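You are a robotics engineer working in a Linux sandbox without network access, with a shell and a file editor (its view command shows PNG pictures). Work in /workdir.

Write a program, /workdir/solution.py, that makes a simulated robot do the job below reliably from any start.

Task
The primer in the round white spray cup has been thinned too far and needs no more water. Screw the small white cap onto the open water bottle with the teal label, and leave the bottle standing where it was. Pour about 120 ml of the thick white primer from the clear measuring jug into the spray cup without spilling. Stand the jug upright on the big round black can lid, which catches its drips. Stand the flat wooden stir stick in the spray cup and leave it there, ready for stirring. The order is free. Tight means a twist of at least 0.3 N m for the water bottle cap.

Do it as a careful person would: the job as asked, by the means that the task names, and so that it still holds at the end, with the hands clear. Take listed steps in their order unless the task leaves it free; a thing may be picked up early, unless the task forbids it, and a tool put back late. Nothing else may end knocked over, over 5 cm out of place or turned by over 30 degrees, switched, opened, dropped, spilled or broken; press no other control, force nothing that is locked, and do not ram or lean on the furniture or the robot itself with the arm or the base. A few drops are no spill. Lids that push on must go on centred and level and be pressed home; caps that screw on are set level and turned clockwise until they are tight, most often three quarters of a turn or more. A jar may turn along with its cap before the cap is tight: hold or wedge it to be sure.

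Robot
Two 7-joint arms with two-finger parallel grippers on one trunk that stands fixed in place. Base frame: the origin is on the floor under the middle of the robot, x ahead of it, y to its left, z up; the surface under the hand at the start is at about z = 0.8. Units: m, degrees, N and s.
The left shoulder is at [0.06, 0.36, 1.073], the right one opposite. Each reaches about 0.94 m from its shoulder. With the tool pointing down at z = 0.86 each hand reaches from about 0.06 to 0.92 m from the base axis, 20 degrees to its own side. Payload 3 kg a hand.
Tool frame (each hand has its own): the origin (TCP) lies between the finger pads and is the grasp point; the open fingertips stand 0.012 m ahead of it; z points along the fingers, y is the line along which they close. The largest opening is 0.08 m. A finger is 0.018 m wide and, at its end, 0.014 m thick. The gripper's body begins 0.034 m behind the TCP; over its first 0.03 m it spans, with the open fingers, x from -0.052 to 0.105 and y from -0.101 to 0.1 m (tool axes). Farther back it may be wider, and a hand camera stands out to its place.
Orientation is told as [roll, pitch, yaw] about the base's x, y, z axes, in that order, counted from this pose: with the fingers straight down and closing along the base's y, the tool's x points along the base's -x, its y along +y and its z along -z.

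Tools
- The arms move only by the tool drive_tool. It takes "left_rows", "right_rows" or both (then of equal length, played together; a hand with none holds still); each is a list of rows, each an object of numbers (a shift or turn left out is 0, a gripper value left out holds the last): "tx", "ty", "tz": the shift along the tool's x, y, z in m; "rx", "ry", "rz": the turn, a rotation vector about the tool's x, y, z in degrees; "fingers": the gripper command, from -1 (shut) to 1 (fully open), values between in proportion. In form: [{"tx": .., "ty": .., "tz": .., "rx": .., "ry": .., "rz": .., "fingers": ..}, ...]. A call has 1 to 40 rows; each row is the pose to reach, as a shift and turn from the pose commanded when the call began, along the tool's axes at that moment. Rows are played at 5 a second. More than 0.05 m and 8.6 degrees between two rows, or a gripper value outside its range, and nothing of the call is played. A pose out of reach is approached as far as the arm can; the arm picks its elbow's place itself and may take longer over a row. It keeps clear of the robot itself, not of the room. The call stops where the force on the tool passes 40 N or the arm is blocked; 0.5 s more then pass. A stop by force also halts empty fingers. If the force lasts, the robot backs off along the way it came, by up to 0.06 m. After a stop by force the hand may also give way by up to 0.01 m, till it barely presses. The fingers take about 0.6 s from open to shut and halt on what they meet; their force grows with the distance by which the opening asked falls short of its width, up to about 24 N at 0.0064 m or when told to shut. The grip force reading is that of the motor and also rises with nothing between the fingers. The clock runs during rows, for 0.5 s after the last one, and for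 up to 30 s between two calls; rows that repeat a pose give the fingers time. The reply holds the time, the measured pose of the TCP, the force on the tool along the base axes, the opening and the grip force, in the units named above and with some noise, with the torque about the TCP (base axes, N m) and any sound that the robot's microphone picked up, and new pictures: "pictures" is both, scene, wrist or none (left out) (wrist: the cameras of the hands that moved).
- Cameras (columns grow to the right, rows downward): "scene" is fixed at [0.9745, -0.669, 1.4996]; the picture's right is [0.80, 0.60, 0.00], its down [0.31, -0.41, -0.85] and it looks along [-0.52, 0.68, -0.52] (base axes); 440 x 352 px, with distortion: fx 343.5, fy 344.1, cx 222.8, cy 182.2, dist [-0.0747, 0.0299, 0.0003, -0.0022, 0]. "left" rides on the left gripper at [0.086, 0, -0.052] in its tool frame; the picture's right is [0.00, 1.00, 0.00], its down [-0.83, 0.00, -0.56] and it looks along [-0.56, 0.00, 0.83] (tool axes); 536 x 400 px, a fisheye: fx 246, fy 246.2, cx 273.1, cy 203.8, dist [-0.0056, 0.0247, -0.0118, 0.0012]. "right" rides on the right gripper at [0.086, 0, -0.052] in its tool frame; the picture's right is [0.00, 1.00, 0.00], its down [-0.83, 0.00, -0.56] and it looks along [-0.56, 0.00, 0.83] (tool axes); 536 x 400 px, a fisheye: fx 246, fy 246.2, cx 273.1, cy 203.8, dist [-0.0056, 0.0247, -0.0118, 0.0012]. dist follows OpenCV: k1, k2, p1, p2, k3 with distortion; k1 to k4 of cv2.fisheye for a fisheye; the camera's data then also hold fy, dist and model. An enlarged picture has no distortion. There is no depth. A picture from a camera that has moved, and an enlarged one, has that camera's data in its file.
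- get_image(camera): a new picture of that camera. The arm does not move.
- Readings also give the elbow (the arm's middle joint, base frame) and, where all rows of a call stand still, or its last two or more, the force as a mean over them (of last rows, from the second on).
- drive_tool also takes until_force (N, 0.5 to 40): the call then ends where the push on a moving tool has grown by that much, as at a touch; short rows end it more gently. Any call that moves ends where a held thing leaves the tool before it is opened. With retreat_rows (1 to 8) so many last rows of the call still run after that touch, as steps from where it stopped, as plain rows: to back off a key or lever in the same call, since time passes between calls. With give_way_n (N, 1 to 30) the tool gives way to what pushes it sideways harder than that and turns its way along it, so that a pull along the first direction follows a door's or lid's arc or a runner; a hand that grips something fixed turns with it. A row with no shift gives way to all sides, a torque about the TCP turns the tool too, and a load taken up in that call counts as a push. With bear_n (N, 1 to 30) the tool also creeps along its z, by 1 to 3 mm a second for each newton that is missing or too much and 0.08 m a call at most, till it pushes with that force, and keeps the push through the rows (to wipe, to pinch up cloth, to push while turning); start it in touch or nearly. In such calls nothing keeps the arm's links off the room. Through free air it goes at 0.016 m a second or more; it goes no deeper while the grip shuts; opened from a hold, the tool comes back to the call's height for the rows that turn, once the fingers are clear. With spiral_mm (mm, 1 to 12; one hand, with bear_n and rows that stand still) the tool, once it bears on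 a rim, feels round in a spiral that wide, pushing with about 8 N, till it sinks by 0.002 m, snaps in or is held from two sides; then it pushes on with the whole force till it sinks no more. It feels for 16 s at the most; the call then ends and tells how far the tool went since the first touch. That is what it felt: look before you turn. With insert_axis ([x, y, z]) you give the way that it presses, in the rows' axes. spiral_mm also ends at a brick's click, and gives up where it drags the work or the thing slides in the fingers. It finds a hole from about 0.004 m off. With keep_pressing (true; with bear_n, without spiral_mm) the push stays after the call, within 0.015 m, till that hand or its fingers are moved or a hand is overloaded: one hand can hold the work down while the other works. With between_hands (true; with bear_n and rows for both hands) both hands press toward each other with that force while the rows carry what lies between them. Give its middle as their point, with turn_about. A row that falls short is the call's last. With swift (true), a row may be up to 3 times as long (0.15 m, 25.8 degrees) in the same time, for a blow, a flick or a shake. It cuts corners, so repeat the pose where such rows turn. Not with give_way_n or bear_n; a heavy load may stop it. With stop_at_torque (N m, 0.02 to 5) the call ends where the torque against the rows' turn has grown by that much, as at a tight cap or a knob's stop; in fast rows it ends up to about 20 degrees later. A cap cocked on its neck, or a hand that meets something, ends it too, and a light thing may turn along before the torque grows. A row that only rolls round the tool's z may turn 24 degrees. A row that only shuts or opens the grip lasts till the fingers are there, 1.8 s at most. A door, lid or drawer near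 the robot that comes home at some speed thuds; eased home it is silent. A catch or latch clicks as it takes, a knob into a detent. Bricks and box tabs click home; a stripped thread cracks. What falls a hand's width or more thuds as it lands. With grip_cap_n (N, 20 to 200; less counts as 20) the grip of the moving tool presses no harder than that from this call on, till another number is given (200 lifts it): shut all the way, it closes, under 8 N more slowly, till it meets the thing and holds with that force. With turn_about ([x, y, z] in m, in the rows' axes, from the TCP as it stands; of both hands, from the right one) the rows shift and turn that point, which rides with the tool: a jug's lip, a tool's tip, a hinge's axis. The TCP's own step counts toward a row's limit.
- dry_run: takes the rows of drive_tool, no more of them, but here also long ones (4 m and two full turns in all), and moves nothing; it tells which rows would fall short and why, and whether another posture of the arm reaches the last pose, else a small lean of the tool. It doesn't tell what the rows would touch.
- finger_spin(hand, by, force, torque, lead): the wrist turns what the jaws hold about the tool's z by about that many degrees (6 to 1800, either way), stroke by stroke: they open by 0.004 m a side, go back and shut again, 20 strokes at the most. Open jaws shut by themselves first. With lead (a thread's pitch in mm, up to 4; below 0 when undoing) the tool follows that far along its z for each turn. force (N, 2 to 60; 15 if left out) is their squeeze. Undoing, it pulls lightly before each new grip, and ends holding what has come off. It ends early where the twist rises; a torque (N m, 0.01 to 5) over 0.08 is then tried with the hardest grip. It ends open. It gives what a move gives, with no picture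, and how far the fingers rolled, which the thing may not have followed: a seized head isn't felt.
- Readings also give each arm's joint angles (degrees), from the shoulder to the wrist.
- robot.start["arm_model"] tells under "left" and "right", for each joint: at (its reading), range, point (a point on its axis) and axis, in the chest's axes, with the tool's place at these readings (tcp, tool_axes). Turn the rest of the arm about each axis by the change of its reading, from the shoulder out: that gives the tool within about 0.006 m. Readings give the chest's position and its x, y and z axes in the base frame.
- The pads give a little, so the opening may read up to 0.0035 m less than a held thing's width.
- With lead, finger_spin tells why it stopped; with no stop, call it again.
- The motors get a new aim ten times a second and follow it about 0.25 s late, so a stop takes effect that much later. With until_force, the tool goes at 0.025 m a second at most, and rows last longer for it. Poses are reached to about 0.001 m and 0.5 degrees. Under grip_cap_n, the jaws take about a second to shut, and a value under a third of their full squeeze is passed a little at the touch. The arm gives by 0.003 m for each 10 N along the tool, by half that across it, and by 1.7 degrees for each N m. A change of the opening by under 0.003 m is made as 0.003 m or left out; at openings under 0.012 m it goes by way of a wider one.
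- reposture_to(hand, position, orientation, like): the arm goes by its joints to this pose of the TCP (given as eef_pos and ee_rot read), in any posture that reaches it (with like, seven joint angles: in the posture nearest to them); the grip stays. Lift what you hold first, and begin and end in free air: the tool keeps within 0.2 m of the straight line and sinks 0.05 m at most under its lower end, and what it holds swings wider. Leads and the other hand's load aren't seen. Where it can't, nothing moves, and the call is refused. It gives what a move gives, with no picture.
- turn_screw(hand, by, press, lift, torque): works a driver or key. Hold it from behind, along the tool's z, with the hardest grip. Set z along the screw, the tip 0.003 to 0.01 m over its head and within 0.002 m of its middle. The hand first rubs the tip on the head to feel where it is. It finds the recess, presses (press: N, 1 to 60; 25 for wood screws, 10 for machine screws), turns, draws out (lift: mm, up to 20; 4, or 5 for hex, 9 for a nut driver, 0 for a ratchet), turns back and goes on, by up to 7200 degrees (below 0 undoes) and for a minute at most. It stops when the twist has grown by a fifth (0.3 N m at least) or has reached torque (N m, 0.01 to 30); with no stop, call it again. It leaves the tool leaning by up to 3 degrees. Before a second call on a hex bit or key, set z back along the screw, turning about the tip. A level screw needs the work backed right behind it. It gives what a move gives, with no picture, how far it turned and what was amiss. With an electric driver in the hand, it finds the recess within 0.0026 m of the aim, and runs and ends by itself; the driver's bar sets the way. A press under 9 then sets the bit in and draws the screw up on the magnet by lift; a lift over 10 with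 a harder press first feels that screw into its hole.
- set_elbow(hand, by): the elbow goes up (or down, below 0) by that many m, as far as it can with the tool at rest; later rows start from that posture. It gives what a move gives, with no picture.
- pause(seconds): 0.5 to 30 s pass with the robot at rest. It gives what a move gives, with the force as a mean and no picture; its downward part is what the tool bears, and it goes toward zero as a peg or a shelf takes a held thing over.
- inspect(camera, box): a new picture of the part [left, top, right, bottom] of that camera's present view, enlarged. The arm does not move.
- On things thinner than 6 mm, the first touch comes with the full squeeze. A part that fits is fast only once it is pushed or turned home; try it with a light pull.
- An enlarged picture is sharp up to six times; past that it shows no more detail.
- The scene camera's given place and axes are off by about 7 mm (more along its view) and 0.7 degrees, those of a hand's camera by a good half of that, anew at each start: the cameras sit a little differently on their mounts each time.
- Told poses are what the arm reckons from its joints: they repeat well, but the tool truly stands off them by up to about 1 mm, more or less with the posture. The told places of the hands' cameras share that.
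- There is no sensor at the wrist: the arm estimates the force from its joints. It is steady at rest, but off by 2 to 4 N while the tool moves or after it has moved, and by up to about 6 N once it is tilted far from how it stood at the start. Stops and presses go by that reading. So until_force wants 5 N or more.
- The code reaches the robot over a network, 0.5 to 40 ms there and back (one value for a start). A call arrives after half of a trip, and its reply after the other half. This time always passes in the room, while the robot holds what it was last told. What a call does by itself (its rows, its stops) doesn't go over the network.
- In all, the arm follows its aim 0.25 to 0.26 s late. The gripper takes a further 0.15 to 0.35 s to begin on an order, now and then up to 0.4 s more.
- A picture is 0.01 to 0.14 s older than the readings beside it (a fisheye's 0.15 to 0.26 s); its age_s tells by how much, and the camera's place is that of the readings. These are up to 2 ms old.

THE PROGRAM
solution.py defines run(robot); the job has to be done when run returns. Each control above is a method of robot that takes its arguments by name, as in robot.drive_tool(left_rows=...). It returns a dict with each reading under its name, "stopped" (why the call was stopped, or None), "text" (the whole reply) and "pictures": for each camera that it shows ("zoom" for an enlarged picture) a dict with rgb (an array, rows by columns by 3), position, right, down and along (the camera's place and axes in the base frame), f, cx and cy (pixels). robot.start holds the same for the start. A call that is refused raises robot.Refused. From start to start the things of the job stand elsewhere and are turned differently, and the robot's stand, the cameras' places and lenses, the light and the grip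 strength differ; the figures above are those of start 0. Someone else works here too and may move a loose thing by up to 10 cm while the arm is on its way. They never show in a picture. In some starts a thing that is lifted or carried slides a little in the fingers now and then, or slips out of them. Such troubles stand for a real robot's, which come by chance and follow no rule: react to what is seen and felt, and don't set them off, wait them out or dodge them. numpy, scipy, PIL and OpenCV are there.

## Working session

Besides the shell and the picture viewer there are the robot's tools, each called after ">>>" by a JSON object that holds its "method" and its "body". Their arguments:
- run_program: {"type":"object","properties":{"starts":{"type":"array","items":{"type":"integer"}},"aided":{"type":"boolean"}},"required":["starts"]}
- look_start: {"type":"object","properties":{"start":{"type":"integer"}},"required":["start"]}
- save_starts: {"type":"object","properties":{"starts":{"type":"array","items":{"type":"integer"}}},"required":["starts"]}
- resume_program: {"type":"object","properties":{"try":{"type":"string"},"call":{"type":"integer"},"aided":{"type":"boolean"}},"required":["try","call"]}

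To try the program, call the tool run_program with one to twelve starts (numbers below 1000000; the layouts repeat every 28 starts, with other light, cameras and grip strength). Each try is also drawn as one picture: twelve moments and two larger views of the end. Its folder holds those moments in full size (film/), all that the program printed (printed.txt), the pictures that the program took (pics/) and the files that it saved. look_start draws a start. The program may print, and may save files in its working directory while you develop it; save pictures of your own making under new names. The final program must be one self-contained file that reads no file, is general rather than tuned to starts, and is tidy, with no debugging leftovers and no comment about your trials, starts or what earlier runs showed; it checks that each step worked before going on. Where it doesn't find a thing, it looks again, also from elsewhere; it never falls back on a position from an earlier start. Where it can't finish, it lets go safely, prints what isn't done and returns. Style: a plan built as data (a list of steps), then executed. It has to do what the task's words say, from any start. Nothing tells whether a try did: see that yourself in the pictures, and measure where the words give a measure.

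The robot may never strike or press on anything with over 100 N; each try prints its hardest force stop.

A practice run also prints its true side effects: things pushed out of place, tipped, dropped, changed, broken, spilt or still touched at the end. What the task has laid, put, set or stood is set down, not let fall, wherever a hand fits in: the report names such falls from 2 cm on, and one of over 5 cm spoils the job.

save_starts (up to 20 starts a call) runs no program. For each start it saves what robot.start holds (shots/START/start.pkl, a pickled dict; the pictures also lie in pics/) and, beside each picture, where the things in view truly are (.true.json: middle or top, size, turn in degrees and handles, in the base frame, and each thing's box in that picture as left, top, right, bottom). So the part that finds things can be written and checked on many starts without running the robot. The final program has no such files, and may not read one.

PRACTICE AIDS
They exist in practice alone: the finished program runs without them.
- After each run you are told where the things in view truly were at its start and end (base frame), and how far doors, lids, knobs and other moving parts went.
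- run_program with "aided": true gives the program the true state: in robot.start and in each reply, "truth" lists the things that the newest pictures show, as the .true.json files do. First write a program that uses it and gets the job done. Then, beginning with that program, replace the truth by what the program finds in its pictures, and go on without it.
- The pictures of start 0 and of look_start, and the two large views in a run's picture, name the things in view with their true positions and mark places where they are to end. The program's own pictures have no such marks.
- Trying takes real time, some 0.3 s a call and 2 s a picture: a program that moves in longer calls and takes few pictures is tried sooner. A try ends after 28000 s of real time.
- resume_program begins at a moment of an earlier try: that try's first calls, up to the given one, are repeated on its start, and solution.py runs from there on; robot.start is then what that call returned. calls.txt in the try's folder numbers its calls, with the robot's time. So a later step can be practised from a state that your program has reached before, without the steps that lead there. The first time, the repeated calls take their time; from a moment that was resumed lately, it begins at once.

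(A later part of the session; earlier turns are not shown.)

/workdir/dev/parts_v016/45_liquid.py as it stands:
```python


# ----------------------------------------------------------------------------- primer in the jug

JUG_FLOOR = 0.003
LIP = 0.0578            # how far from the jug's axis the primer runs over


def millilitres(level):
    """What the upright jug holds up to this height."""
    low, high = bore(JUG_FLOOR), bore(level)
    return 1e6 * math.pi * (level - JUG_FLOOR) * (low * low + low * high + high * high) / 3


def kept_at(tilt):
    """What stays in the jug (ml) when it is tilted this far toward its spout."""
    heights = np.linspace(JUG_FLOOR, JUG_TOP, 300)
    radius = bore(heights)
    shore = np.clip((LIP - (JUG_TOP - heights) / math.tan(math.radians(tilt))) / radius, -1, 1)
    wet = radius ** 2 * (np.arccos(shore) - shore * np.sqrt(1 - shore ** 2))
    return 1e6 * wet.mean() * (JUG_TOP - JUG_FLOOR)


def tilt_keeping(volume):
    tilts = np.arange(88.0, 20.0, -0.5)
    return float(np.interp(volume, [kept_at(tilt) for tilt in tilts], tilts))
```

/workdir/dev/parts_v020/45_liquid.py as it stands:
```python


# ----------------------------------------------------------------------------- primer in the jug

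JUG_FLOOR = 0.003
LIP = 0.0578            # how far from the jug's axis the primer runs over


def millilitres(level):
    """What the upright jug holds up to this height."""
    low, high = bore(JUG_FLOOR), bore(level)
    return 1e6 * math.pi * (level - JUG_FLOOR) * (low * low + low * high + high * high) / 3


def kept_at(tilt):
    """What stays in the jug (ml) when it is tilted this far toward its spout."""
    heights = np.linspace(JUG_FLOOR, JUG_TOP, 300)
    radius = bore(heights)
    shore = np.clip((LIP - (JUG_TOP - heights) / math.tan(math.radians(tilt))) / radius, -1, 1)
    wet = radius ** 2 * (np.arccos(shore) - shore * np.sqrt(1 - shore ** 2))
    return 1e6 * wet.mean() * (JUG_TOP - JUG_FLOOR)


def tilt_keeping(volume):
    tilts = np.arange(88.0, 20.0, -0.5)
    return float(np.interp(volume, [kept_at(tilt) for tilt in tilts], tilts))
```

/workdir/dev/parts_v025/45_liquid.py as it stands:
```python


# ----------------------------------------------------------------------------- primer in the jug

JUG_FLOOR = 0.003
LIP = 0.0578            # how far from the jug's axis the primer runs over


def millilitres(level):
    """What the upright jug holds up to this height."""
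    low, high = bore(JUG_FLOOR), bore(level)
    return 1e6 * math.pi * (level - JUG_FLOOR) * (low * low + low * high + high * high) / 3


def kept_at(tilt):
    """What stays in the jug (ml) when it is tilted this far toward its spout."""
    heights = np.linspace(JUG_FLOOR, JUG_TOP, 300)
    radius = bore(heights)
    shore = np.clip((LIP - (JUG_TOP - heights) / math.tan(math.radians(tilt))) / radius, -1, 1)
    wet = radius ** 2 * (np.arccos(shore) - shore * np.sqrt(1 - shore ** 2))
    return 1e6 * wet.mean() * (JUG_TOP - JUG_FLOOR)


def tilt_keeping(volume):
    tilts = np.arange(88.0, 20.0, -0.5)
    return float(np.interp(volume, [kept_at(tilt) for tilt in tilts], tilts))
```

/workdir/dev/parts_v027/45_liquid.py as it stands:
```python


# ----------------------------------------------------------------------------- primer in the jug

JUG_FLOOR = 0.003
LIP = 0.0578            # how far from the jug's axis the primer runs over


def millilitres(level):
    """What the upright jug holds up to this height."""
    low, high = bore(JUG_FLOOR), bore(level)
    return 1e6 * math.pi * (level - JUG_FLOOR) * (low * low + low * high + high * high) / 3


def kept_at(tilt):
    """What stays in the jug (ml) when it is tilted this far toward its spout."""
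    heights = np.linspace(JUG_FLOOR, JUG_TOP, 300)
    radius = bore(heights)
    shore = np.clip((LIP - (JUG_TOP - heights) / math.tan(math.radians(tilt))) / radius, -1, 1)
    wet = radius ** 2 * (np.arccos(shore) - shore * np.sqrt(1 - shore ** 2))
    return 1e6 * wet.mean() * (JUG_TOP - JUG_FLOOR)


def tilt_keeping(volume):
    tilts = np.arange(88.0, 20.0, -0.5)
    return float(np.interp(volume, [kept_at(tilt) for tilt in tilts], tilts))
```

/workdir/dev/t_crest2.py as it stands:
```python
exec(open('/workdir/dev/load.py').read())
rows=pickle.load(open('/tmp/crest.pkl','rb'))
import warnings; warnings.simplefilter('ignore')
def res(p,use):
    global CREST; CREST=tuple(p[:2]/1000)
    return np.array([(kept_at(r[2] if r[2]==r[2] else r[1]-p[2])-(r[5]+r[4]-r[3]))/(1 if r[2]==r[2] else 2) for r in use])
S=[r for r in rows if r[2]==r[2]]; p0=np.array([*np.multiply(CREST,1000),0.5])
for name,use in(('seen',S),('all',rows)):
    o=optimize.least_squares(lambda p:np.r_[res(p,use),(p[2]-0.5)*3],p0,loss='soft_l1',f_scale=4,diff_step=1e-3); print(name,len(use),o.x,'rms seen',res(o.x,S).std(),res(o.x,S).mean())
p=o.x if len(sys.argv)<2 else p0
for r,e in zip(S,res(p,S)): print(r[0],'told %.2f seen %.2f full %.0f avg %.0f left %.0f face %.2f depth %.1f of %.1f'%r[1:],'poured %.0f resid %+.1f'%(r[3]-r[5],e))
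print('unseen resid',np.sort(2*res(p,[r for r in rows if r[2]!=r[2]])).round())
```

>>> {"method": "run_program", "body": {"starts": [165,166,167,168,169,170,171,172,173,174,175,182], "aided": false}}

```text
start 165: the program ran to its end; ended at 427 s after 186 calls; force stops 0; side effects: none; picture: runs/029_start165/film.png
truly, at the start (base frame, m): water bottle middle [0.53, -0.219, 0.899], turned 71.0 degrees; measuring jug middle [0.56, 0.015, 0.872], turned -90.0 degrees; spray cup middle [0.832, -0.184, 0.86], turned 169.0 degrees; primer can lid middle [0.53, 0.23, 0.804], turned -90.0 degrees; stir stick middle [0.376, -0.014, 0.802], turned 93.0 degrees; water bottle cap middle [0.52, -0.3, 0.805], turned -90.0 degrees
truly, at the end (base frame, m): water bottle middle [0.53, -0.218, 0.899], turned 74.0 degrees; measuring jug middle [0.542, 0.222, 0.881], turned -30.0 degrees; spray cup middle [0.826, -0.176, 0.86], turned 170.0 degrees; primer can lid middle [0.53, 0.23, 0.804], turned -90.0 degrees; stir stick middle [0.804, -0.154, 0.957], turned -46.0 degrees; water bottle cap middle [0.53, -0.218, 0.997], turned 72.0 degrees
the jug holds 358 ml, so 0 ml have been poured
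the jug holds 241 ml, so 118 ml have been poured
the jug holds 238 ml, so 120 ml have been poured
stand the stir stick in the spray cup: the stick no longer shows where it was
done: pour about 120 ml of primer into the spray cup
done: stand the jug on the can lid
done: screw the cap onto the water bottle
done: stand the stir stick in the spray cup
calls 186 clock 426.5 real 1714

start 166: the program ran to its end; ended at 365 s after 146 calls; force stops 0; side effects: none; picture: runs/029_start166/film.png
truly, at the start (base frame, m): water bottle middle [0.426, -0.043, 0.899], turned 24.0 degrees; measuring jug middle [0.46, 0.115, 0.872], turned -90.0 degrees; spray cup middle [0.84, -0.143, 0.86], turned 94.0 degrees; primer can lid middle [0.43, 0.33, 0.804], turned -90.0 degrees; stir stick middle [0.31, -0.184, 0.802], turned -67.0 degrees
truly, at the end (base frame, m): water bottle middle [0.426, -0.044, 0.899], turned 27.0 degrees; measuring jug middle [0.418, 0.336, 0.881], turned 142.0 degrees; spray cup middle [0.842, -0.146, 0.86], turned 93.0 degrees; primer can lid middle [0.43, 0.33, 0.804], turned -90.0 degrees; stir stick middle [0.869, -0.131, 0.957], turned -150.0 degrees
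truly, parts that move: primer can bail turns from 127 (shut) to 0 (open) degrees: 127 at the start, 127 to 127 on the way, 127 at the end
the jug holds 330 ml, so 0 ml have been poured
the jug holds 213 ml, so 117 ml have been poured
the jug holds 212 ml, so 118 ml have been poured
done: pour about 120 ml of primer into the spray cup
done: stand the jug on the can lid
done: screw the cap onto the water bottle
done: stand the stir stick in the spray cup
calls 146 clock 365.5 real 1490

start 167: the program ran to its end; ended at 334 s after 144 calls; force stops 0; side effects: none; picture: runs/029_start167/film.png
truly, at the start (base frame, m): water bottle middle [0.622, -0.174, 0.899], turned -127.0 degrees; measuring jug middle [0.579, 0.048, 0.872], turned 64.0 degrees; spray cup middle [0.829, 0.018, 0.86], turned -117.0 degrees; primer can lid middle [0.58, 0.28, 0.804], turned -90.0 degrees; stir stick middle [0.47, -0.05, 0.802], turned -90.0 degrees; water bottle cap middle [0.57, -0.25, 0.805], turned -90.0 degrees
truly, at the end (base frame, m): water bottle middle [0.619, -0.173, 0.899], turned -138.0 degrees; measuring jug middle [0.592, 0.291, 0.881], turned 32.0 degrees; spray cup middle [0.823, 0.012, 0.86], turned -115.0 degrees; primer can lid middle [0.58, 0.28, 0.804], turned -90.0 degrees; stir stick middle [0.855, 0.015, 0.957], turned -175.0 degrees
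truly, parts that move: primer can bail turns from 127 (shut) to 0 (open) degrees: 127 at the start, 127 to 127 on the way, 127 at the end
the jug holds 387 ml, so 0 ml have been poured
the jug holds 248 ml, so 139 ml have been poured
the jug holds 249 ml, so 138 ml have been poured
done: pour about 120 ml of primer into the spray cup
done: stand the jug on the can lid
done: screw the cap onto the water bottle
done: stand the stir stick in the spray cup
calls 144 clock 334.1 real 1587

start 168: the program ran to its end; ended at 394 s after 163 calls; force stops 0; side effects: none; picture: runs/029_start168/film.png
truly, at the start (base frame, m): water bottle middle [0.386, -0.261, 0.899], turned -81.0 degrees; measuring jug middle [0.475, 0.018, 0.872], turned 87.0 degrees; spray cup middle [0.852, 0.028, 0.86], turned 4.0 degrees; primer can lid middle [0.48, 0.28, 0.804], turned -90.0 degrees; stir stick middle [0.338, 0.05, 0.802], turned -97.0 degrees
truly, at the end (base frame, m): water bottle middle [0.385, -0.262, 0.899], turned -67.0 degrees; measuring jug middle [0.464, 0.279, 0.881], turned -165.0 degrees; spray cup middle [0.856, 0.027, 0.86], turned 4.0 degrees; primer can lid middle [0.48, 0.28, 0.804], turned -90.0 degrees; stir stick middle [0.888, 0.031, 0.957], turned -173.0 degrees; water bottle cap middle [0.385, -0.262, 0.997], turned 73.0 degrees
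truly, parts that move: primer can bail turns from 127 (shut) to 0 (open) degrees: 127 at the start, 127 to 127 on the way, 127 at the end
the jug holds 348 ml, so 0 ml have been poured
the jug holds 222 ml, so 126 ml have been poured
the jug holds 221 ml, so 126 ml have been poured
done: pour about 120 ml of primer into the spray cup
done: stand the jug on the can lid
done: screw the cap onto the water bottle
done: stand the stir stick in the spray cup
calls 163 clock 393.8 real 1712

start 169: the program ran to its end; ended at 408 s after 174 calls; force stops 0; side effects: none; picture: runs/029_start169/film.png
truly, at the start (base frame, m): water bottle middle [0.454, -0.36, 0.899], turned -35.0 degrees; measuring jug middle [0.494, -0.013, 0.872], turned -89.0 degrees; spray cup middle [0.673, -0.162, 0.86], turned 170.0 degrees; primer can lid middle [0.48, 0.28, 0.804], turned -90.0 degrees; stir stick middle [0.344, -0.098, 0.802], turned 108.0 degrees
truly, at the end (base frame, m): water bottle middle [0.454, -0.359, 0.899], turned -46.0 degrees; measuring jug middle [0.492, 0.291, 0.881], turned 49.0 degrees; spray cup middle [0.666, -0.166, 0.86], turned 169.0 degrees; primer can lid middle [0.48, 0.279, 0.804], turned -90.0 degrees; stir stick middle [0.677, -0.196, 0.957], turned 110.0 degrees; water bottle cap middle [0.454, -0.359, 0.997], turned -84.0 degrees
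truly, parts that move: primer can bail turns from 127 (shut) to 0 (open) degrees: 127 at the start, 127 to 127 on the way, 127 at the end
the jug holds 376 ml, so 0 ml have been poured
the jug holds 254 ml, so 122 ml have been poured
the jug holds 254 ml, so 122 ml have been poured
stand the stir stick in the spray cup: the right hand ended 0.357 m and 91 degrees off its goal: stopped in row 4 (right hand): the held thing left the tool; the commanded pose is now the measured one
done: pour about 120 ml of primer into the spray cup
done: stand the jug on the can lid
done: screw the cap onto the water bottle
done: stand the stir stick in the spray cup
calls 174 clock 407.6 real 1703

start 170: the program ran to its end; ended at 497 s after 222 calls; force stops 0; side effects: water bottle/cap tipped; picture: runs/029_start170/film.png
truly, at the start (base frame, m): water bottle middle [0.395, -0.177, 0.899], turned 12.0 degrees; measuring jug middle [0.39, 0.029, 0.872], turned -86.0 degrees; spray cup middle [0.858, -0.129, 0.86], turned -121.0 degrees; primer can lid middle [0.38, 0.28, 0.804], turned -90.0 degrees; stir stick middle [0.27, -0.05, 0.802], turned -90.0 degrees; water bottle cap middle [0.37, -0.25, 0.805], turned -90.0 degrees
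truly, at the end (base frame, m): water bottle middle [0.395, -0.177, 0.899], turned 12.0 degrees; measuring jug middle [0.394, 0.284, 0.881], turned 23.0 degrees; spray cup middle [0.852, -0.124, 0.86], turned -117.0 degrees; primer can lid middle [0.38, 0.28, 0.804], turned -90.0 degrees; stir stick middle [0.922, -0.069, 0.948], turned -143.0 degrees; gun battery middle [0.606, 0.764, 1.031], turned -6.0 degrees
truly, parts that move: primer can bail turns from 127 (shut) to 0 (open) degrees: 127 at the start, 127 to 127 on the way, 127 at the end
the jug holds 372 ml, so 0 ml have been poured
the jug holds 247 ml, so 126 ml have been poured
the jug holds 248 ml, so 125 ml have been poured
screw the cap onto the water bottle: the right hand ended 0.184 m and 8 degrees off its goal: stopped in row 7 (right hand): the held thing left the tool; the commanded pose is now the measured one
screw the cap onto the water bottle: no hand finds a way to look down on its work
screw the cap onto the water bottle: no hand finds a way to look down on its work
screw the cap onto the water bottle: no hand finds a way to look down on its work
screw the cap onto the water bottle: no hand finds a way to look down on its work
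done: pour about 120 ml of primer into the spray cup
done: stand the jug on the can lid
NOT DONE: screw the cap onto the water bottle
done: stand the stir stick in the spray cup
calls 222 clock 497.1 real 1598

start 171: the program ran to its end; ended at 353 s after 148 calls; force stops 0; side effects: none; picture: runs/029_start171/film.png
truly, at the start (base frame, m): water bottle middle [0.564, -0.047, 0.899], turned 32.0 degrees; measuring jug middle [0.529, 0.119, 0.872], turned 63.0 degrees; spray cup middle [0.766, 0.215, 0.86], turned 98.0 degrees; primer can lid middle [0.53, 0.33, 0.804], turned -90.0 degrees; stir stick middle [0.402, -0.195, 0.802], turned 92.0 degrees; water bottle cap middle [0.52, -0.2, 0.805], turned -90.0 degrees
truly, at the end (base frame, m): water bottle middle [0.563, -0.046, 0.899], turned 36.0 degrees; measuring jug middle [0.538, 0.322, 0.881], turned -62.0 degrees; spray cup middle [0.76, 0.22, 0.86], turned 95.0 degrees; primer can lid middle [0.53, 0.33, 0.804], turned -90.0 degrees; stir stick middle [0.744, 0.246, 0.957], turned -58.0 degrees
truly, parts that move: primer can bail turns from 127 (shut) to 0 (open) degrees: 127 at the start, 127 to 127 on the way, 127 at the end
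the jug holds 389 ml, so 0 ml have been poured
the jug holds 255 ml, so 135 ml have been poured
the jug holds 259 ml, so 131 ml have been poured
done: pour about 120 ml of primer into the spray cup
done: stand the jug on the can lid
done: screw the cap onto the water bottle
done: stand the stir stick in the spray cup
calls 148 clock 353.2 real 1461

start 172: the program ran to its end; ended at 360 s after 149 calls; force stops 0; side effects: none; picture: runs/029_start172/film.png
truly, at the start (base frame, m): water bottle middle [0.348, -0.12, 0.899], turned 93.0 degrees; measuring jug middle [0.41, 0.065, 0.872], turned -90.0 degrees; spray cup middle [0.694, -0.124, 0.86], turned -146.0 degrees; primer can lid middle [0.38, 0.28, 0.804], turned -90.0 degrees; stir stick middle [0.282, -0.196, 0.802], turned 87.0 degrees; water bottle cap middle [0.37, -0.25, 0.805], turned -90.0 degrees
truly, at the end (base frame, m): water bottle middle [0.349, -0.117, 0.899], turned 86.0 degrees; measuring jug middle [0.386, 0.266, 0.881], turned -77.0 degrees; spray cup middle [0.694, -0.127, 0.86], turned -146.0 degrees; primer can lid middle [0.38, 0.28, 0.804], turned -90.0 degrees; stir stick middle [0.723, -0.115, 0.957], turned -158.0 degrees; gun battery middle [0.606, 0.764, 1.031], turned -6.0 degrees
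truly, parts that move: primer can bail turns from 127 (shut) to 0 (open) degrees: 127 at the start, 127 to 127 on the way, 127 at the end
the jug holds 358 ml, so 0 ml have been poured
the jug holds 240 ml, so 117 ml have been poured
the jug holds 241 ml, so 117 ml have been poured
done: pour about 120 ml of primer into the spray cup
done: stand the jug on the can lid
done: screw the cap onto the water bottle
done: stand the stir stick in the spray cup
calls 149 clock 359.6 real 1496

start 173: the program ran to its end; ended at 366 s after 164 calls; force stops 0; side effects: none; picture: runs/029_start173/film.png
truly, at the start (base frame, m): water bottle middle [0.336, -0.233, 0.899], turned 45.0 degrees; measuring jug middle [0.364, -0.03, 0.872], turned 81.0 degrees; spray cup middle [0.611, -0.016, 0.86], turned -76.0 degrees; primer can lid middle [0.38, 0.18, 0.804], turned -90.0 degrees; stir stick middle [0.225, -0.115, 0.802], turned 90.0 degrees
truly, at the end (base frame, m): water bottle middle [0.336, -0.233, 0.899], turned 50.0 degrees; measuring jug middle [0.394, 0.185, 0.881], turned 30.0 degrees; spray cup middle [0.61, -0.013, 0.86], turned -73.0 degrees; primer can lid middle [0.38, 0.18, 0.804], turned -90.0 degrees; stir stick middle [0.628, 0.012, 0.957], turned -124.0 degrees; gun battery latch middle [0.546, 0.67, 1.032], turned to -0.0 degrees (shut 0.0, open 45.0); gun battery middle [0.606, 0.664, 1.031], turned -6.0 degrees; water bottle cap middle [0.336, -0.233, 0.997], turned 150.0 degrees; spray gun middle [0.676, 0.657, 0.911], turned -6.0 degrees
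truly, parts that move: gun battery latch turns from 0 (shut) to 45 (open) degrees: -0 at the start, -0 to -0 on the way, -0 at the end
the jug holds 367 ml, so 0 ml have been poured
the jug holds 237 ml, so 130 ml have been poured
the jug holds 239 ml, so 128 ml have been poured
done: pour about 120 ml of primer into the spray cup
done: stand the jug on the can lid
done: screw the cap onto the water bottle
done: stand the stir stick in the spray cup
calls 164 clock 365.6 real 1429

start 174: the program ran to its end; ended at 361 s after 146 calls; force stops 0; side effects: none; picture: runs/029_start174/film.png
truly, at the start (base frame, m): water bottle middle [0.513, -0.069, 0.899], turned 124.0 degrees; measuring jug middle [0.51, 0.115, 0.872], turned -90.0 degrees; spray cup middle [0.738, -0.056, 0.86], turned 80.0 degrees; primer can lid middle [0.48, 0.33, 0.804], turned -90.0 degrees; stir stick middle [0.356, 0.082, 0.802], turned -110.0 degrees; water bottle cap middle [0.47, -0.2, 0.805], turned -90.0 degrees
truly, at the end (base frame, m): water bottle middle [0.512, -0.069, 0.899], turned 122.0 degrees; measuring jug middle [0.492, 0.345, 0.881], turned 28.0 degrees; spray cup middle [0.732, -0.06, 0.86], turned 79.0 degrees; primer can lid middle [0.48, 0.33, 0.804], turned -90.0 degrees; stir stick middle [0.72, -0.089, 0.957], turned 68.0 degrees
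truly, parts that move: primer can bail turns from 127 (shut) to 0 (open) degrees: 127 at the start, 127 to 127 on the way, 127 at the end
the jug holds 371 ml, so 0 ml have been poured
the jug holds 248 ml, so 123 ml have been poured
the jug holds 247 ml, so 124 ml have been poured
done: pour about 120 ml of primer into the spray cup
done: stand the jug on the can lid
done: screw the cap onto the water bottle
done: stand the stir stick in the spray cup
calls 146 clock 361.0 real 1464

start 175: the program ran to its end; ended at 360 s after 162 calls; force stops 0; side effects: none; picture: runs/029_start175/film.png
truly, at the start (base frame, m): water bottle middle [0.437, -0.224, 0.899], turned -6.0 degrees; measuring jug middle [0.424, -0.039, 0.872], turned 105.0 degrees; spray cup middle [0.803, -0.111, 0.86], turned -95.0 degrees; primer can lid middle [0.43, 0.23, 0.804], turned -90.0 degrees; stir stick middle [0.306, -0.059, 0.802], turned -90.0 degrees; water bottle cap middle [0.42, -0.3, 0.805], turned -90.0 degrees; paint can key middle [0.834, 0.171, 0.803], turned -51.0 degrees
truly, at the end (base frame, m): water bottle middle [0.437, -0.224, 0.899], turned -12.0 degrees; measuring jug middle [0.416, 0.238, 0.881], turned 150.0 degrees; spray cup middle [0.805, -0.11, 0.86], turned -93.0 degrees; primer can lid middle [0.43, 0.23, 0.804], turned -90.0 degrees; stir stick middle [0.836, -0.112, 0.957], turned 178.0 degrees; water bottle cap middle [0.437, -0.224, 0.997], turned 68.0 degrees; gun battery middle [0.656, 0.714, 1.031], turned -6.0 degrees
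truly, parts that move: primer can bail turns from 127 (shut) to 0 (open) degrees: 127 at the start, 127 to 127 on the way, 127 at the end
the jug holds 281 ml, so 0 ml have been poured
the jug holds 157 ml, so 124 ml have been poured
the jug holds 157 ml, so 124 ml have been poured
done: pour about 120 ml of primer into the spray cup
done: stand the jug on the can lid
done: screw the cap onto the water bottle
done: stand the stir stick in the spray cup
calls 162 clock 360.4 real 1449

start 182: the program ran to its end; ended at 337 s after 144 calls; force stops 0; side effects: none; picture: runs/029_start182/film.png
truly, at the start (base frame, m): water bottle middle [0.484, -0.353, 0.899], turned 176.0 degrees; measuring jug middle [0.483, 0.04, 0.872], turned 81.0 degrees; spray cup middle [0.871, -0.028, 0.86], turned -115.0 degrees; primer can lid middle [0.48, 0.28, 0.804], turned -90.0 degrees; stir stick middle [0.361, -0.105, 0.802], turned 99.0 degrees; water bottle cap middle [0.47, -0.25, 0.805], turned -90.0 degrees; paint can key middle [0.884, 0.221, 0.803], turned -51.0 degrees
truly, at the end (base frame, m): water bottle middle [0.484, -0.353, 0.899], turned 178.0 degrees; measuring jug middle [0.493, 0.275, 0.881], turned -32.0 degrees; spray cup middle [0.874, -0.027, 0.86], turned -115.0 degrees; primer can lid middle [0.48, 0.28, 0.804], turned -90.0 degrees; stir stick middle [0.902, -0.033, 0.957], turned 171.0 degrees; water bottle cap middle [0.484, -0.353, 0.997], turned 98.0 degrees
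truly, parts that move: primer can bail turns from 127 (shut) to 0 (open) degrees: 127 at the start, 127 to 127 on the way, 127 at the end
the jug holds 342 ml, so 0 ml have been poured
the jug holds 223 ml, so 119 ml have been poured
the jug holds 222 ml, so 120 ml have been poured
done: pour about 120 ml of primer into the spray cup
done: stand the jug on the can lid
done: screw the cap onto the water bottle
done: stand the stir stick in the spray cup
calls 144 clock 336.7 real 1538
```

```bash
cd /workdir; python -W ignore dev/t_crest.py 028 029; python dev/t_crest2.py fixed; grep -n -A45 "take_cap/grasp_cap/take" runs/029_start170/log.txt | cut -c1-210 | grep -v "park" | head -50
```

```text
seen 20 [ 53.6817 129.1659   0.5   ] rms seen 6.537780917738563 0.5326172980144804
all 22 [ 53.266  128.2727   0.4059] rms seen 6.537072547591902 0.5589166722961167
028_start116 told 65.87 seen 65.67 full 360 avg 364 left 217 face -0.93 depth 24.8 of 24.2 poured 143 resid +9.8
028_start118 told 65.93 seen 65.24 full 354 avg 355 left 236 face -0.89 depth 31.6 of 28.1 poured 117 resid -0.4
028_start120 told 63.74 seen 63.41 full 391 avg 393 left 261 face -0.89 depth 29.3 of 28.1 poured 130 resid +6.1
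028_start122 told 65.48 seen 64.96 full 363 avg 362 left 247 face 0.51 depth 29.6 of 28.6 poured 116 resid -3.7
028_start127 told 64.03 seen 63.24 full 389 avg 388 left 267 face -0.93 depth 23.2 of 24.6 poured 122 resid +4.2
028_start138 told 68.93 seen 68.83 full 311 avg 318 left 181 face -0.93 depth 25.3 of 23.1 poured 130 resid -6.2
028_start141 told 67.53 seen 67.37 full 330 avg 331 left 193 face -0.93 depth 25.3 of 23.4 poured 137 resid +9.2
028_start154 told 70.50 seen 70.15 full 282 avg 287 left 159 face 0.75 depth 21.2 of 19.5 poured 123 resid -2.2
028_start161 told 65.37 seen 64.48 full 370 avg 376 left 247 face 0.75 depth 20.0 of 20.0 poured 123 resid -2.8
029_start165 told 65.78 seen 65.33 full 358 avg 355 left 241 face 0.64 depth 23.3 of 23.3 poured 118 resid -1.3
029_start166 told 68.78 seen 66.84 full 330 avg 330 left 213 face -0.93 depth 22.1 of 23.4 poured 117 resid -1.3
029_start167 told 64.47 seen 63.66 full 387 avg 388 left 248 face -0.96 depth 22.2 of 20.4 poured 139 resid +15.5
029_start168 told 66.07 seen 65.62 full 348 avg 350 left 222 face 0.75 depth 20.9 of 19.9 poured 126 resid +7.2
029_start169 told 71.06 seen 64.88 full 376 avg 376 left 254 face -0.93 depth 19.8 of 24.1 poured 122 resid -10.4
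029_start170 told 64.80 seen 64.27 full 372 avg 375 left 247 face 0.64 depth 23.9 of 23.5 poured 126 resid +4.5
029_start171 told 63.45 seen 63.01 full 389 avg 392 left 255 face -0.89 depth 32.0 of 27.1 poured 135 resid +18.2
029_start172 told 65.98 seen 65.23 full 358 avg 358 left 240 face -0.93 depth 25.4 of 23.8 poured 117 resid -3.2
029_start174 told 64.87 seen 64.35 full 371 avg 371 left 248 face -0.89 depth 29.4 of 27.4 poured 123 resid +4.4
029_start175 told 70.32 seen 70.25 full 281 avg 280 left 157 face -0.89 depth 30.4 of 27.4 poured 124 resid +4.6
029_start182 told 66.36 seen 66.11 full 342 avg 341 left 223 face 0.75 depth 21.1 of 20.5 poured 119 resid +1.3
unseen resid [-17.  18.]
76:80 184s take_cap/grasp_cap/take r [ 0.371  -0.2494  0.8194] w 0.0457 F [-0.8, 0.1, 1.0] q [-45   3  65 166  22  15  58]  
77:81 186s take_cap/grasp_cap/take r [ 0.3713 -0.2498  0.8139] w 0.0457 F [-0.9, 0.1, 2.7] q [-43   5  61 166  15  13  63]  
78:82 188s take_cap/grasp_cap/take r [ 0.3713 -0.2497  0.8139] w 0.029 F [-0.7, -2.0, 0.8] q [-43   5  61 166  15  13  63]  
79:83 190s take_cap/grasp_cap/take r [ 0.371  -0.2493  0.8438] w 0.029 F [-1.9, -1.0, 0.7] q [-44 -10  69 165  44  26  44]  
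80-85 193s take_cap/shift_cap/put_down r [ 0.4124 -0.4046  0.8334] w 0.029 F [-0.7, 0.2, 1.6] q [-64   2  55 161  12  23  41]  
81-86 197s take_cap/shift_cap/put_down/lower r [ 0.4132 -0.404   0.8149] w 0.029 F [-0.3, -1.7, -0.2] q [-61   8  49 160  -1  19  49]  
82-87 198s take_cap/shift_cap/put_down/release r [ 0.4132 -0.404   0.8149] w 0.032 F [-0.2, -1.6, -0.2] q [-61   8  49 160  -1  19  49]  
83-88 199s take_cap/shift_cap/put_down/release r [ 0.4132 -0.404   0.8149] w 0.036 F [-0.2, -1.7, -0.1] q [-61   8  49 160  -1  19  49]  
84-89 200s take_cap/shift_cap/put_down/release r [ 0.4132 -0.404   0.8149] w 0.04 F [-0.3, -1.8, -0.1] q [-61   8  49 160  -1  19  49]  
85-90 202s take_cap/shift_cap/put_down/release r [ 0.4132 -0.404   0.8149] w 0.054 F [-0.4, -1.8, -0.1] q [-61   8  49 160  -1  19  49]  
86-91 203s take_cap/shift_cap/put_down/release r [ 0.4176 -0.412   0.8744] w 0.054 F [0.0, -0.5, 1.0] q [-67 -11  60 158  29  36  28]  
88-94 209s take_cap/grasp_cap/examine_cap/hover r [ 0.4787 -0.4042  1.0436] w 0.054 F [-0.1, -1.5, 1.4] q [-46 -12  39 131   5  76 -11]  
89-  ~ fit_round examine_cap cap 0.91
90-  = examine_cap cap [ 0.414 -0.403] 
92-  ~ plan cap right lean 0
93-98 215s take_cap/grasp_cap r [ 0.4141 -0.4046  0.8429] w 0.046 F [-0.8, -2.1, 1.7] q [-56  -2  50 164   5  18 -11]  
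94-  ~ refit confirm cap 0.87 0.8
95:100 217s take_cap/grasp_cap/take r [ 0.4142 -0.4037  0.8173] w 0.046 F [0.1, -1.0, 0.1] q [-55   6  43 163 -19  14   7]  
96:101 219s take_cap/grasp_cap/take r [ 0.4136 -0.4034  0.8133] w 0.046 F [0.1, -2.4, 1.2] q [-53   7  40 163 -24  12  10]  
97:102 220s take_cap/grasp_cap/take r [ 0.4137 -0.4034  0.8133] w 0.0293 F [0.1, -2.4, 1.3] q [-53   7  40 163 -23  12  10]  
98:103 222s take_cap/grasp_cap/take r [ 0.414  -0.4037  0.8438] w 0.0293 F [-0.1, -0.3, 0.5] q [-56  -3  51 164   6  17 -11]  
101-107 233s hold_bottle l [ 0.4081 -0.1119  0.9046] w 0.08 F [1.3, -4.4, -1.4] q [ 146  -86 -101  137   30   -7 -124]  
102-109 235s hold_bottle/examine_neck/hover r [ 0.4515 -0.3399  1.134 ] w 0.007 F [-0.9, -1.3, 0.9] q [-30 -27  28 131  11  83  -8] STOP stopped in row 7 (right hand): the held thing left the tool; the commande
103-PRINT screw the cap onto the water bottle: the right hand ended 0.184 m and 8 degrees off its goal: stopped in row 7 (right hand): the held thing left the tool; the commanded pose is now the measured one
104-110 238s clear_hands r [ 0.4405 -0.5399  1.2405] w 0.0 F [-0.5, -2.4, 1.1] q [-34 -25   7 119   3  85 -48]  HEARD thud
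105-111 239s clear_hands/release r [ 0.4405 -0.5397  1.2406] w 0.002 F [-0.5, -2.4, 1.2] q [-34 -25   7 119   3  85 -48]  
106-112 241s clear_hands/release r [ 0.4405 -0.5397  1.2406] w 0.008 F [-0.5, -2.3, 1.2] q [-34 -25   7 119   3  85 -48]  
107-113 242s clear_hands/release r [ 0.4405 -0.5397  1.2406] w 0.011 F [-0.6, -2.3, 1.2] q [-34 -25   7 119   3  85 -48]  
108-114 243s clear_hands/release r [ 0.4405 -0.5397  1.2406] w 0.025 F [-0.5, -2.4, 1.2] q [-34 -25   7 119   3  85 -48]  
109-115 245s clear_hands/release r [ 0.44   -0.5399  1.3   ] w 0.025 F [0.1, -1.2, -0.4] q [-34 -23   6 109   3  94 -47]  
111-117 247s clear_hands/release l [ 0.4081 -0.1119  0.9046] w 0.08 F [0.8, -5.3, -2.6] q [ 146  -86 -101  137   30   -7 -124]  
112-118 248s clear_hands/release l [ 0.4081 -0.1119  0.9046] w 0.08 F [1.2, -5.4, -2.7] q [ 146  -86 -101  137   30   -7 -124]  
113-119 249s clear_hands/release l [ 0.4081 -0.1119  0.9047] w 0.08 F [1.1, -5.2, -2.7] q [ 146  -86 -101  137   30   -7 -124]  
114-120 250s clear_hands/release l [ 0.4081 -0.1119  0.9047] w 0.08 F [1.2, -5.3, -2.6] q [ 146  -86 -101  137   30   -7 -124]  
115-121 252s clear_hands/release l [ 0.4153 -0.0546  0.9186] w 0.08 F [-1.9, -6.8, -1.8] q [ 135  -81 -100  144   30   -1 -122]  
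117-123 260s survey l [0.3795 0.2989 1.1695] w 0.08 F [1.9, -1.1, -1.1] q [ -1 -19   7 122   6 111   6]  
118-124 263s survey l [0.5197 0.3209 1.2009] w 0.08 F [0.3, -1.7, -1.0] q [ -2 -18   6 119   2  79   4]  
119-125 266s survey l [0.4204 0.3499 1.1796] w 0.08 F [-0.4, -1.4, -1.2] q [ 11 -36  -8 137  -4  80 -74]  
120-126 269s survey l [0.4698 0.3501 1.1796] w 0.08 F [0.2, -1.2, -0.4] q [  31  -30  -24  130  -12   78 -152]  
121-127 276s survey l [0.3403 0.541  1.2386] w 0.08 F [1.2, -1.8, -0.8] q [-20 -41  -9 131  -6  90 -27]  
122-  ~ evidence cup ok jug ok lid ok bottle ok stick ok cap ok can ok
123-  = survey cup [ 0.86  -0.127] jug [0.38 0.28] lid [0.379 0.283] bottle [ 0.396 -0.177] stick [ 0.27  -0.202] cap [0.78  0.542] can [1.005 0.214] 
124-129 283s examine_bottle/examine_neck/hover r [ 0.4593 -0.1762  1.0481] w 0.08 F [0.5, -0.4, 2.2] q [-42 -15  61 127  18  79   9]  
125-  ~ fit_round examine_neck fitted cap 0.39
126-  ~ fit_neck examine_neck 1.00
127-  = examine_neck bottle [ 0.396 -0.177] 
128-  = examine_bottle 
129-PRINT screw the cap onto the water bottle: no hand finds a way to look down on its work
130-131 285s clear_hands/release r [ 0.4592 -0.1764  1.0481] w 0.08 F [0.5, -0.4, 2.3] q [-42 -15  61 127  18  79   9]  
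131-132 286s clear_hands/release r [ 0.4592 -0.1764  1.0481] w 0.08 F [0.4, -0.4, 2.2] q [-42 -15  61 127  18  79   9]  
```

View /workdir/runs/029_start170/film.png

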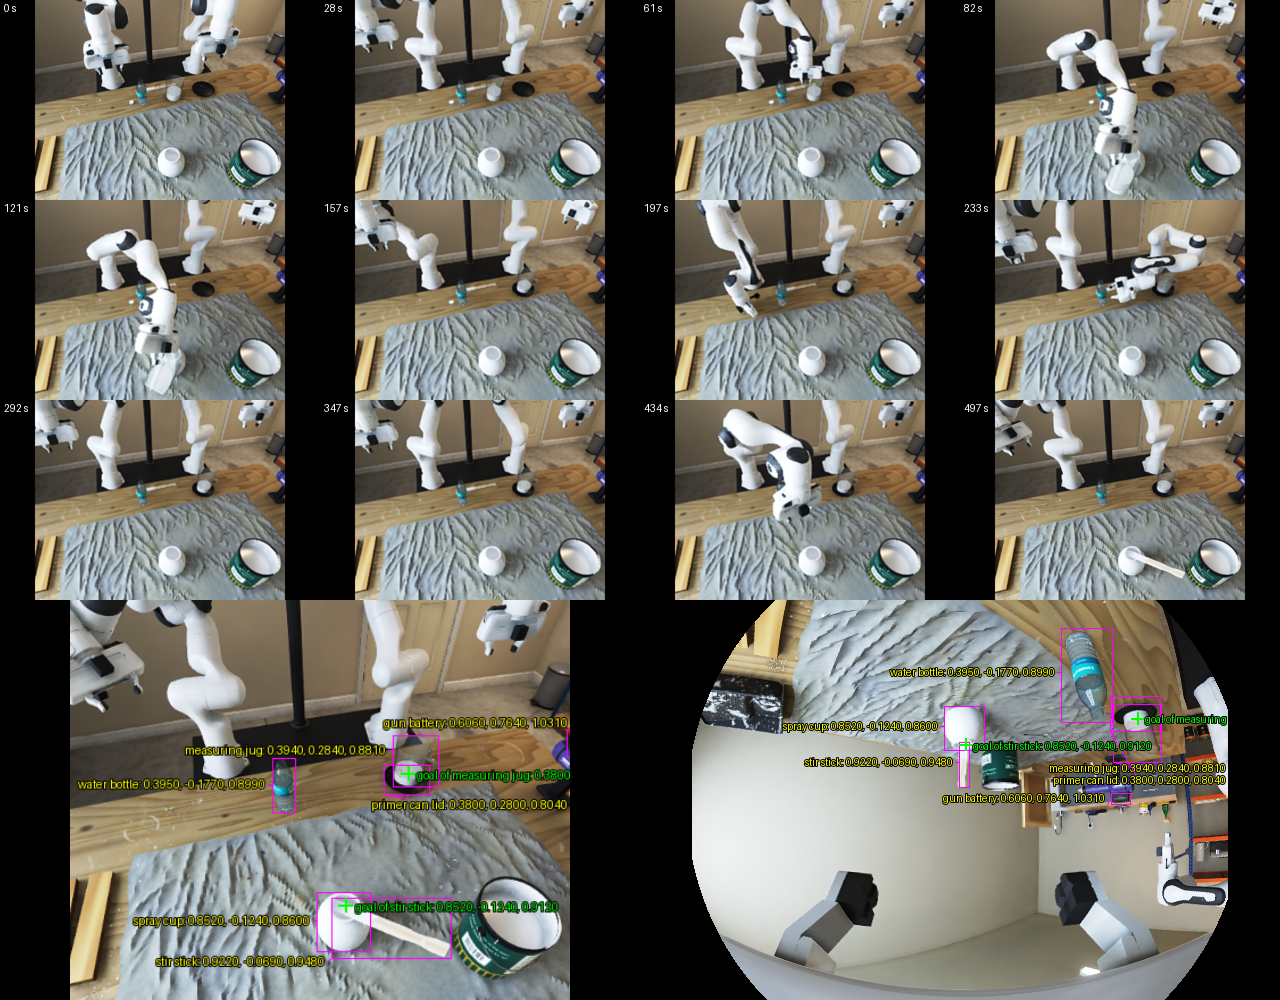

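```bash
cd /workdir && ls parts dev && wc -l parts/*.py && cat parts/45_liquid.py
```

```text
dev:
build.sh
e1.py
e2.py
e3.py
e4.py
e5.py
e6.py
e7.py
ed.py
fails0.pkl
fails18.pkl
hooks.py
lib0.py
load.py
logs.py
m_left_0.png
m_left_12.png
m_left_24.png
m_right_0.png
m_right_12.png
m_right_24.png
m_scene_0.png
m_scene_12.png
m_scene_24.png
marks.py
mk.sh
mont.py
mp.py
p0.txt
p1.txt
parts_v012
parts_v014
parts_v016
parts_v020
parts_v025
parts_v027
parts_v029
reach.py
scan.py
show.sh
spout.pkl
stood.pkl
summ.py
t_a.py
t_b.py
t_bare.py
t_c.py
t_cal.py
t_conf.py
t_crest.py
t_crest2.py
t_far.py
t_hand.py
t_ik.py
t_jug.py
t_jugviews.py
t_level.py
t_level2.py
t_marks0.py
t_marks1.py
t_marks2.py
t_marks3.py
t_marks4.py
t_marks5.py
t_mc.py
t_plan.py
t_pour.py
t_pour2.py
t_prof.py
t_rim0.py
t_show.py
t_slide.py
t_spot.py
t_spout.py
t_spout_data.py
t_stick0.py
t_stood.py
v.png
v2.png
x1.py
x2.py
x3.py
x_cap.py
x_jug.py
x_marks.py
x_only.py
x_resume120.py
x_stick.py

parts:
10_geometry.py
20_view.py
30_find.py
40_reach.py
45_liquid.py
50_rig.py
60_bench.py
70_primer.py
75_cap.py
80_stick.py
90_run.py
   97 parts/10_geometry.py
  127 parts/20_view.py
  394 parts/30_find.py
  179 parts/40_reach.py
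   66 parts/45_liquid.py
  100 parts/50_rig.py
  319 parts/60_bench.py
  194 parts/70_primer.py
  184 parts/75_cap.py
  120 parts/80_stick.py
   50 parts/90_run.py
 1830 total


# ----------------------------------------------------------------------------- primer in the jug

JUG_FLOOR = 0.005
CREST = (0.0557, 0.134)                          # the radius and height at which the primer runs over into the spout
SCALE_MIDDLE = np.array([0, 0.056, 0.09])


def millilitres(level):
    """What the upright jug holds up to this height."""
    low, high = bore(JUG_FLOOR), bore(level)
    return 1e6 * math.pi * (level - JUG_FLOOR) * (low * low + low * high + high * high) / 3


def kept_at(tilt):
    """What stays in the jug (ml) when it is tilted this far toward its spout."""
    heights = np.linspace(JUG_FLOOR, CREST[1], 300)
    radius = bore(heights)
    shore = np.clip((CREST[0] - (CREST[1] - heights) / math.tan(math.radians(tilt))) / radius, -1, 1)
    wet = radius ** 2 * (np.arccos(shore) - shore * np.sqrt(1 - shore ** 2))
    return 1e6 * wet.mean() * (CREST[1] - JUG_FLOOR)


def tilt_keeping(volume):
    tilts = np.arange(88.0, 20.0, -0.5)
    return float(np.interp(volume, [kept_at(tilt) for tilt in tilts], tilts))


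def scale_marks():
    """Points on the red lines and figures of the jug's scale."""
    ink, levels = np.zeros((725, 250), np.uint8), np.linspace(0, JUG_TOP, 725)       # a column is 0.2 degrees wide
    for volume in range(125, 1001, 125):
        row = len(ink) - int(np.searchsorted(millilitres(levels), volume))
        cv2.line(ink, (3, row), (50 if volume % 250 else 89, row), 1, 3)
        if volume % 250 == 0:
            text, size = ("1000 ml", 0.89) if volume == 1000 else (str(volume), 1.19)
            cv2.putText(ink, text, (99, row + round(10 * size)), cv2.FONT_HERSHEY_SIMPLEX, size, 1, 2)
    rows, columns = np.argwhere(ink)[::3].T
    heights = levels[-rows, None]
    return (bore(heights) + 0.002) * heading(68.3 + 0.2 * columns) + heights * Z


SCALE_MARKS = scale_marks()


def fit_scale(view, guess):
    """The jug's pose near `guess`, by the marks of its scale, and the share of them that show there."""
    redness = np.clip(view.tones(2) @ (1, -2, 1), 0, 0.6) * view.clear
    pixel = view.focal[0] / np.linalg.norm(guess @ SCALE_MIDDLE - view.pose.p)

    def placed(step):
        return guess @ Pose(SCALE_MIDDLE).nudged(step) @ Pose(-SCALE_MIDDLE)

    def strokes(width):
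        image = blur(redness, width * pixel) - blur(redness, (2 * width + 0.001) * pixel)
        return lambda step: 100 * view.read(image, view.project(placed(step) @ SCALE_MARKS))

    coarse = strokes(0.0015)
    slips = itertools.product(np.arange(-0.012, 0.013, 0.003), [0], np.arange(-0.021, 0.006, 0.002), [0],
                              np.radians(range(-8, 9, 4)), [0])
    step = max(slips, key=lambda slip: coarse(slip).mean())
    for width in (0.0015, 0.0007, 0.0003, 0.0003):
        ink = strokes(width)
        step, _ = climb(lambda step: ink(step).mean(), step, width * np.repeat((1, 15), 3))
    return placed(step), np.mean(ink(step) > 1.5)
```

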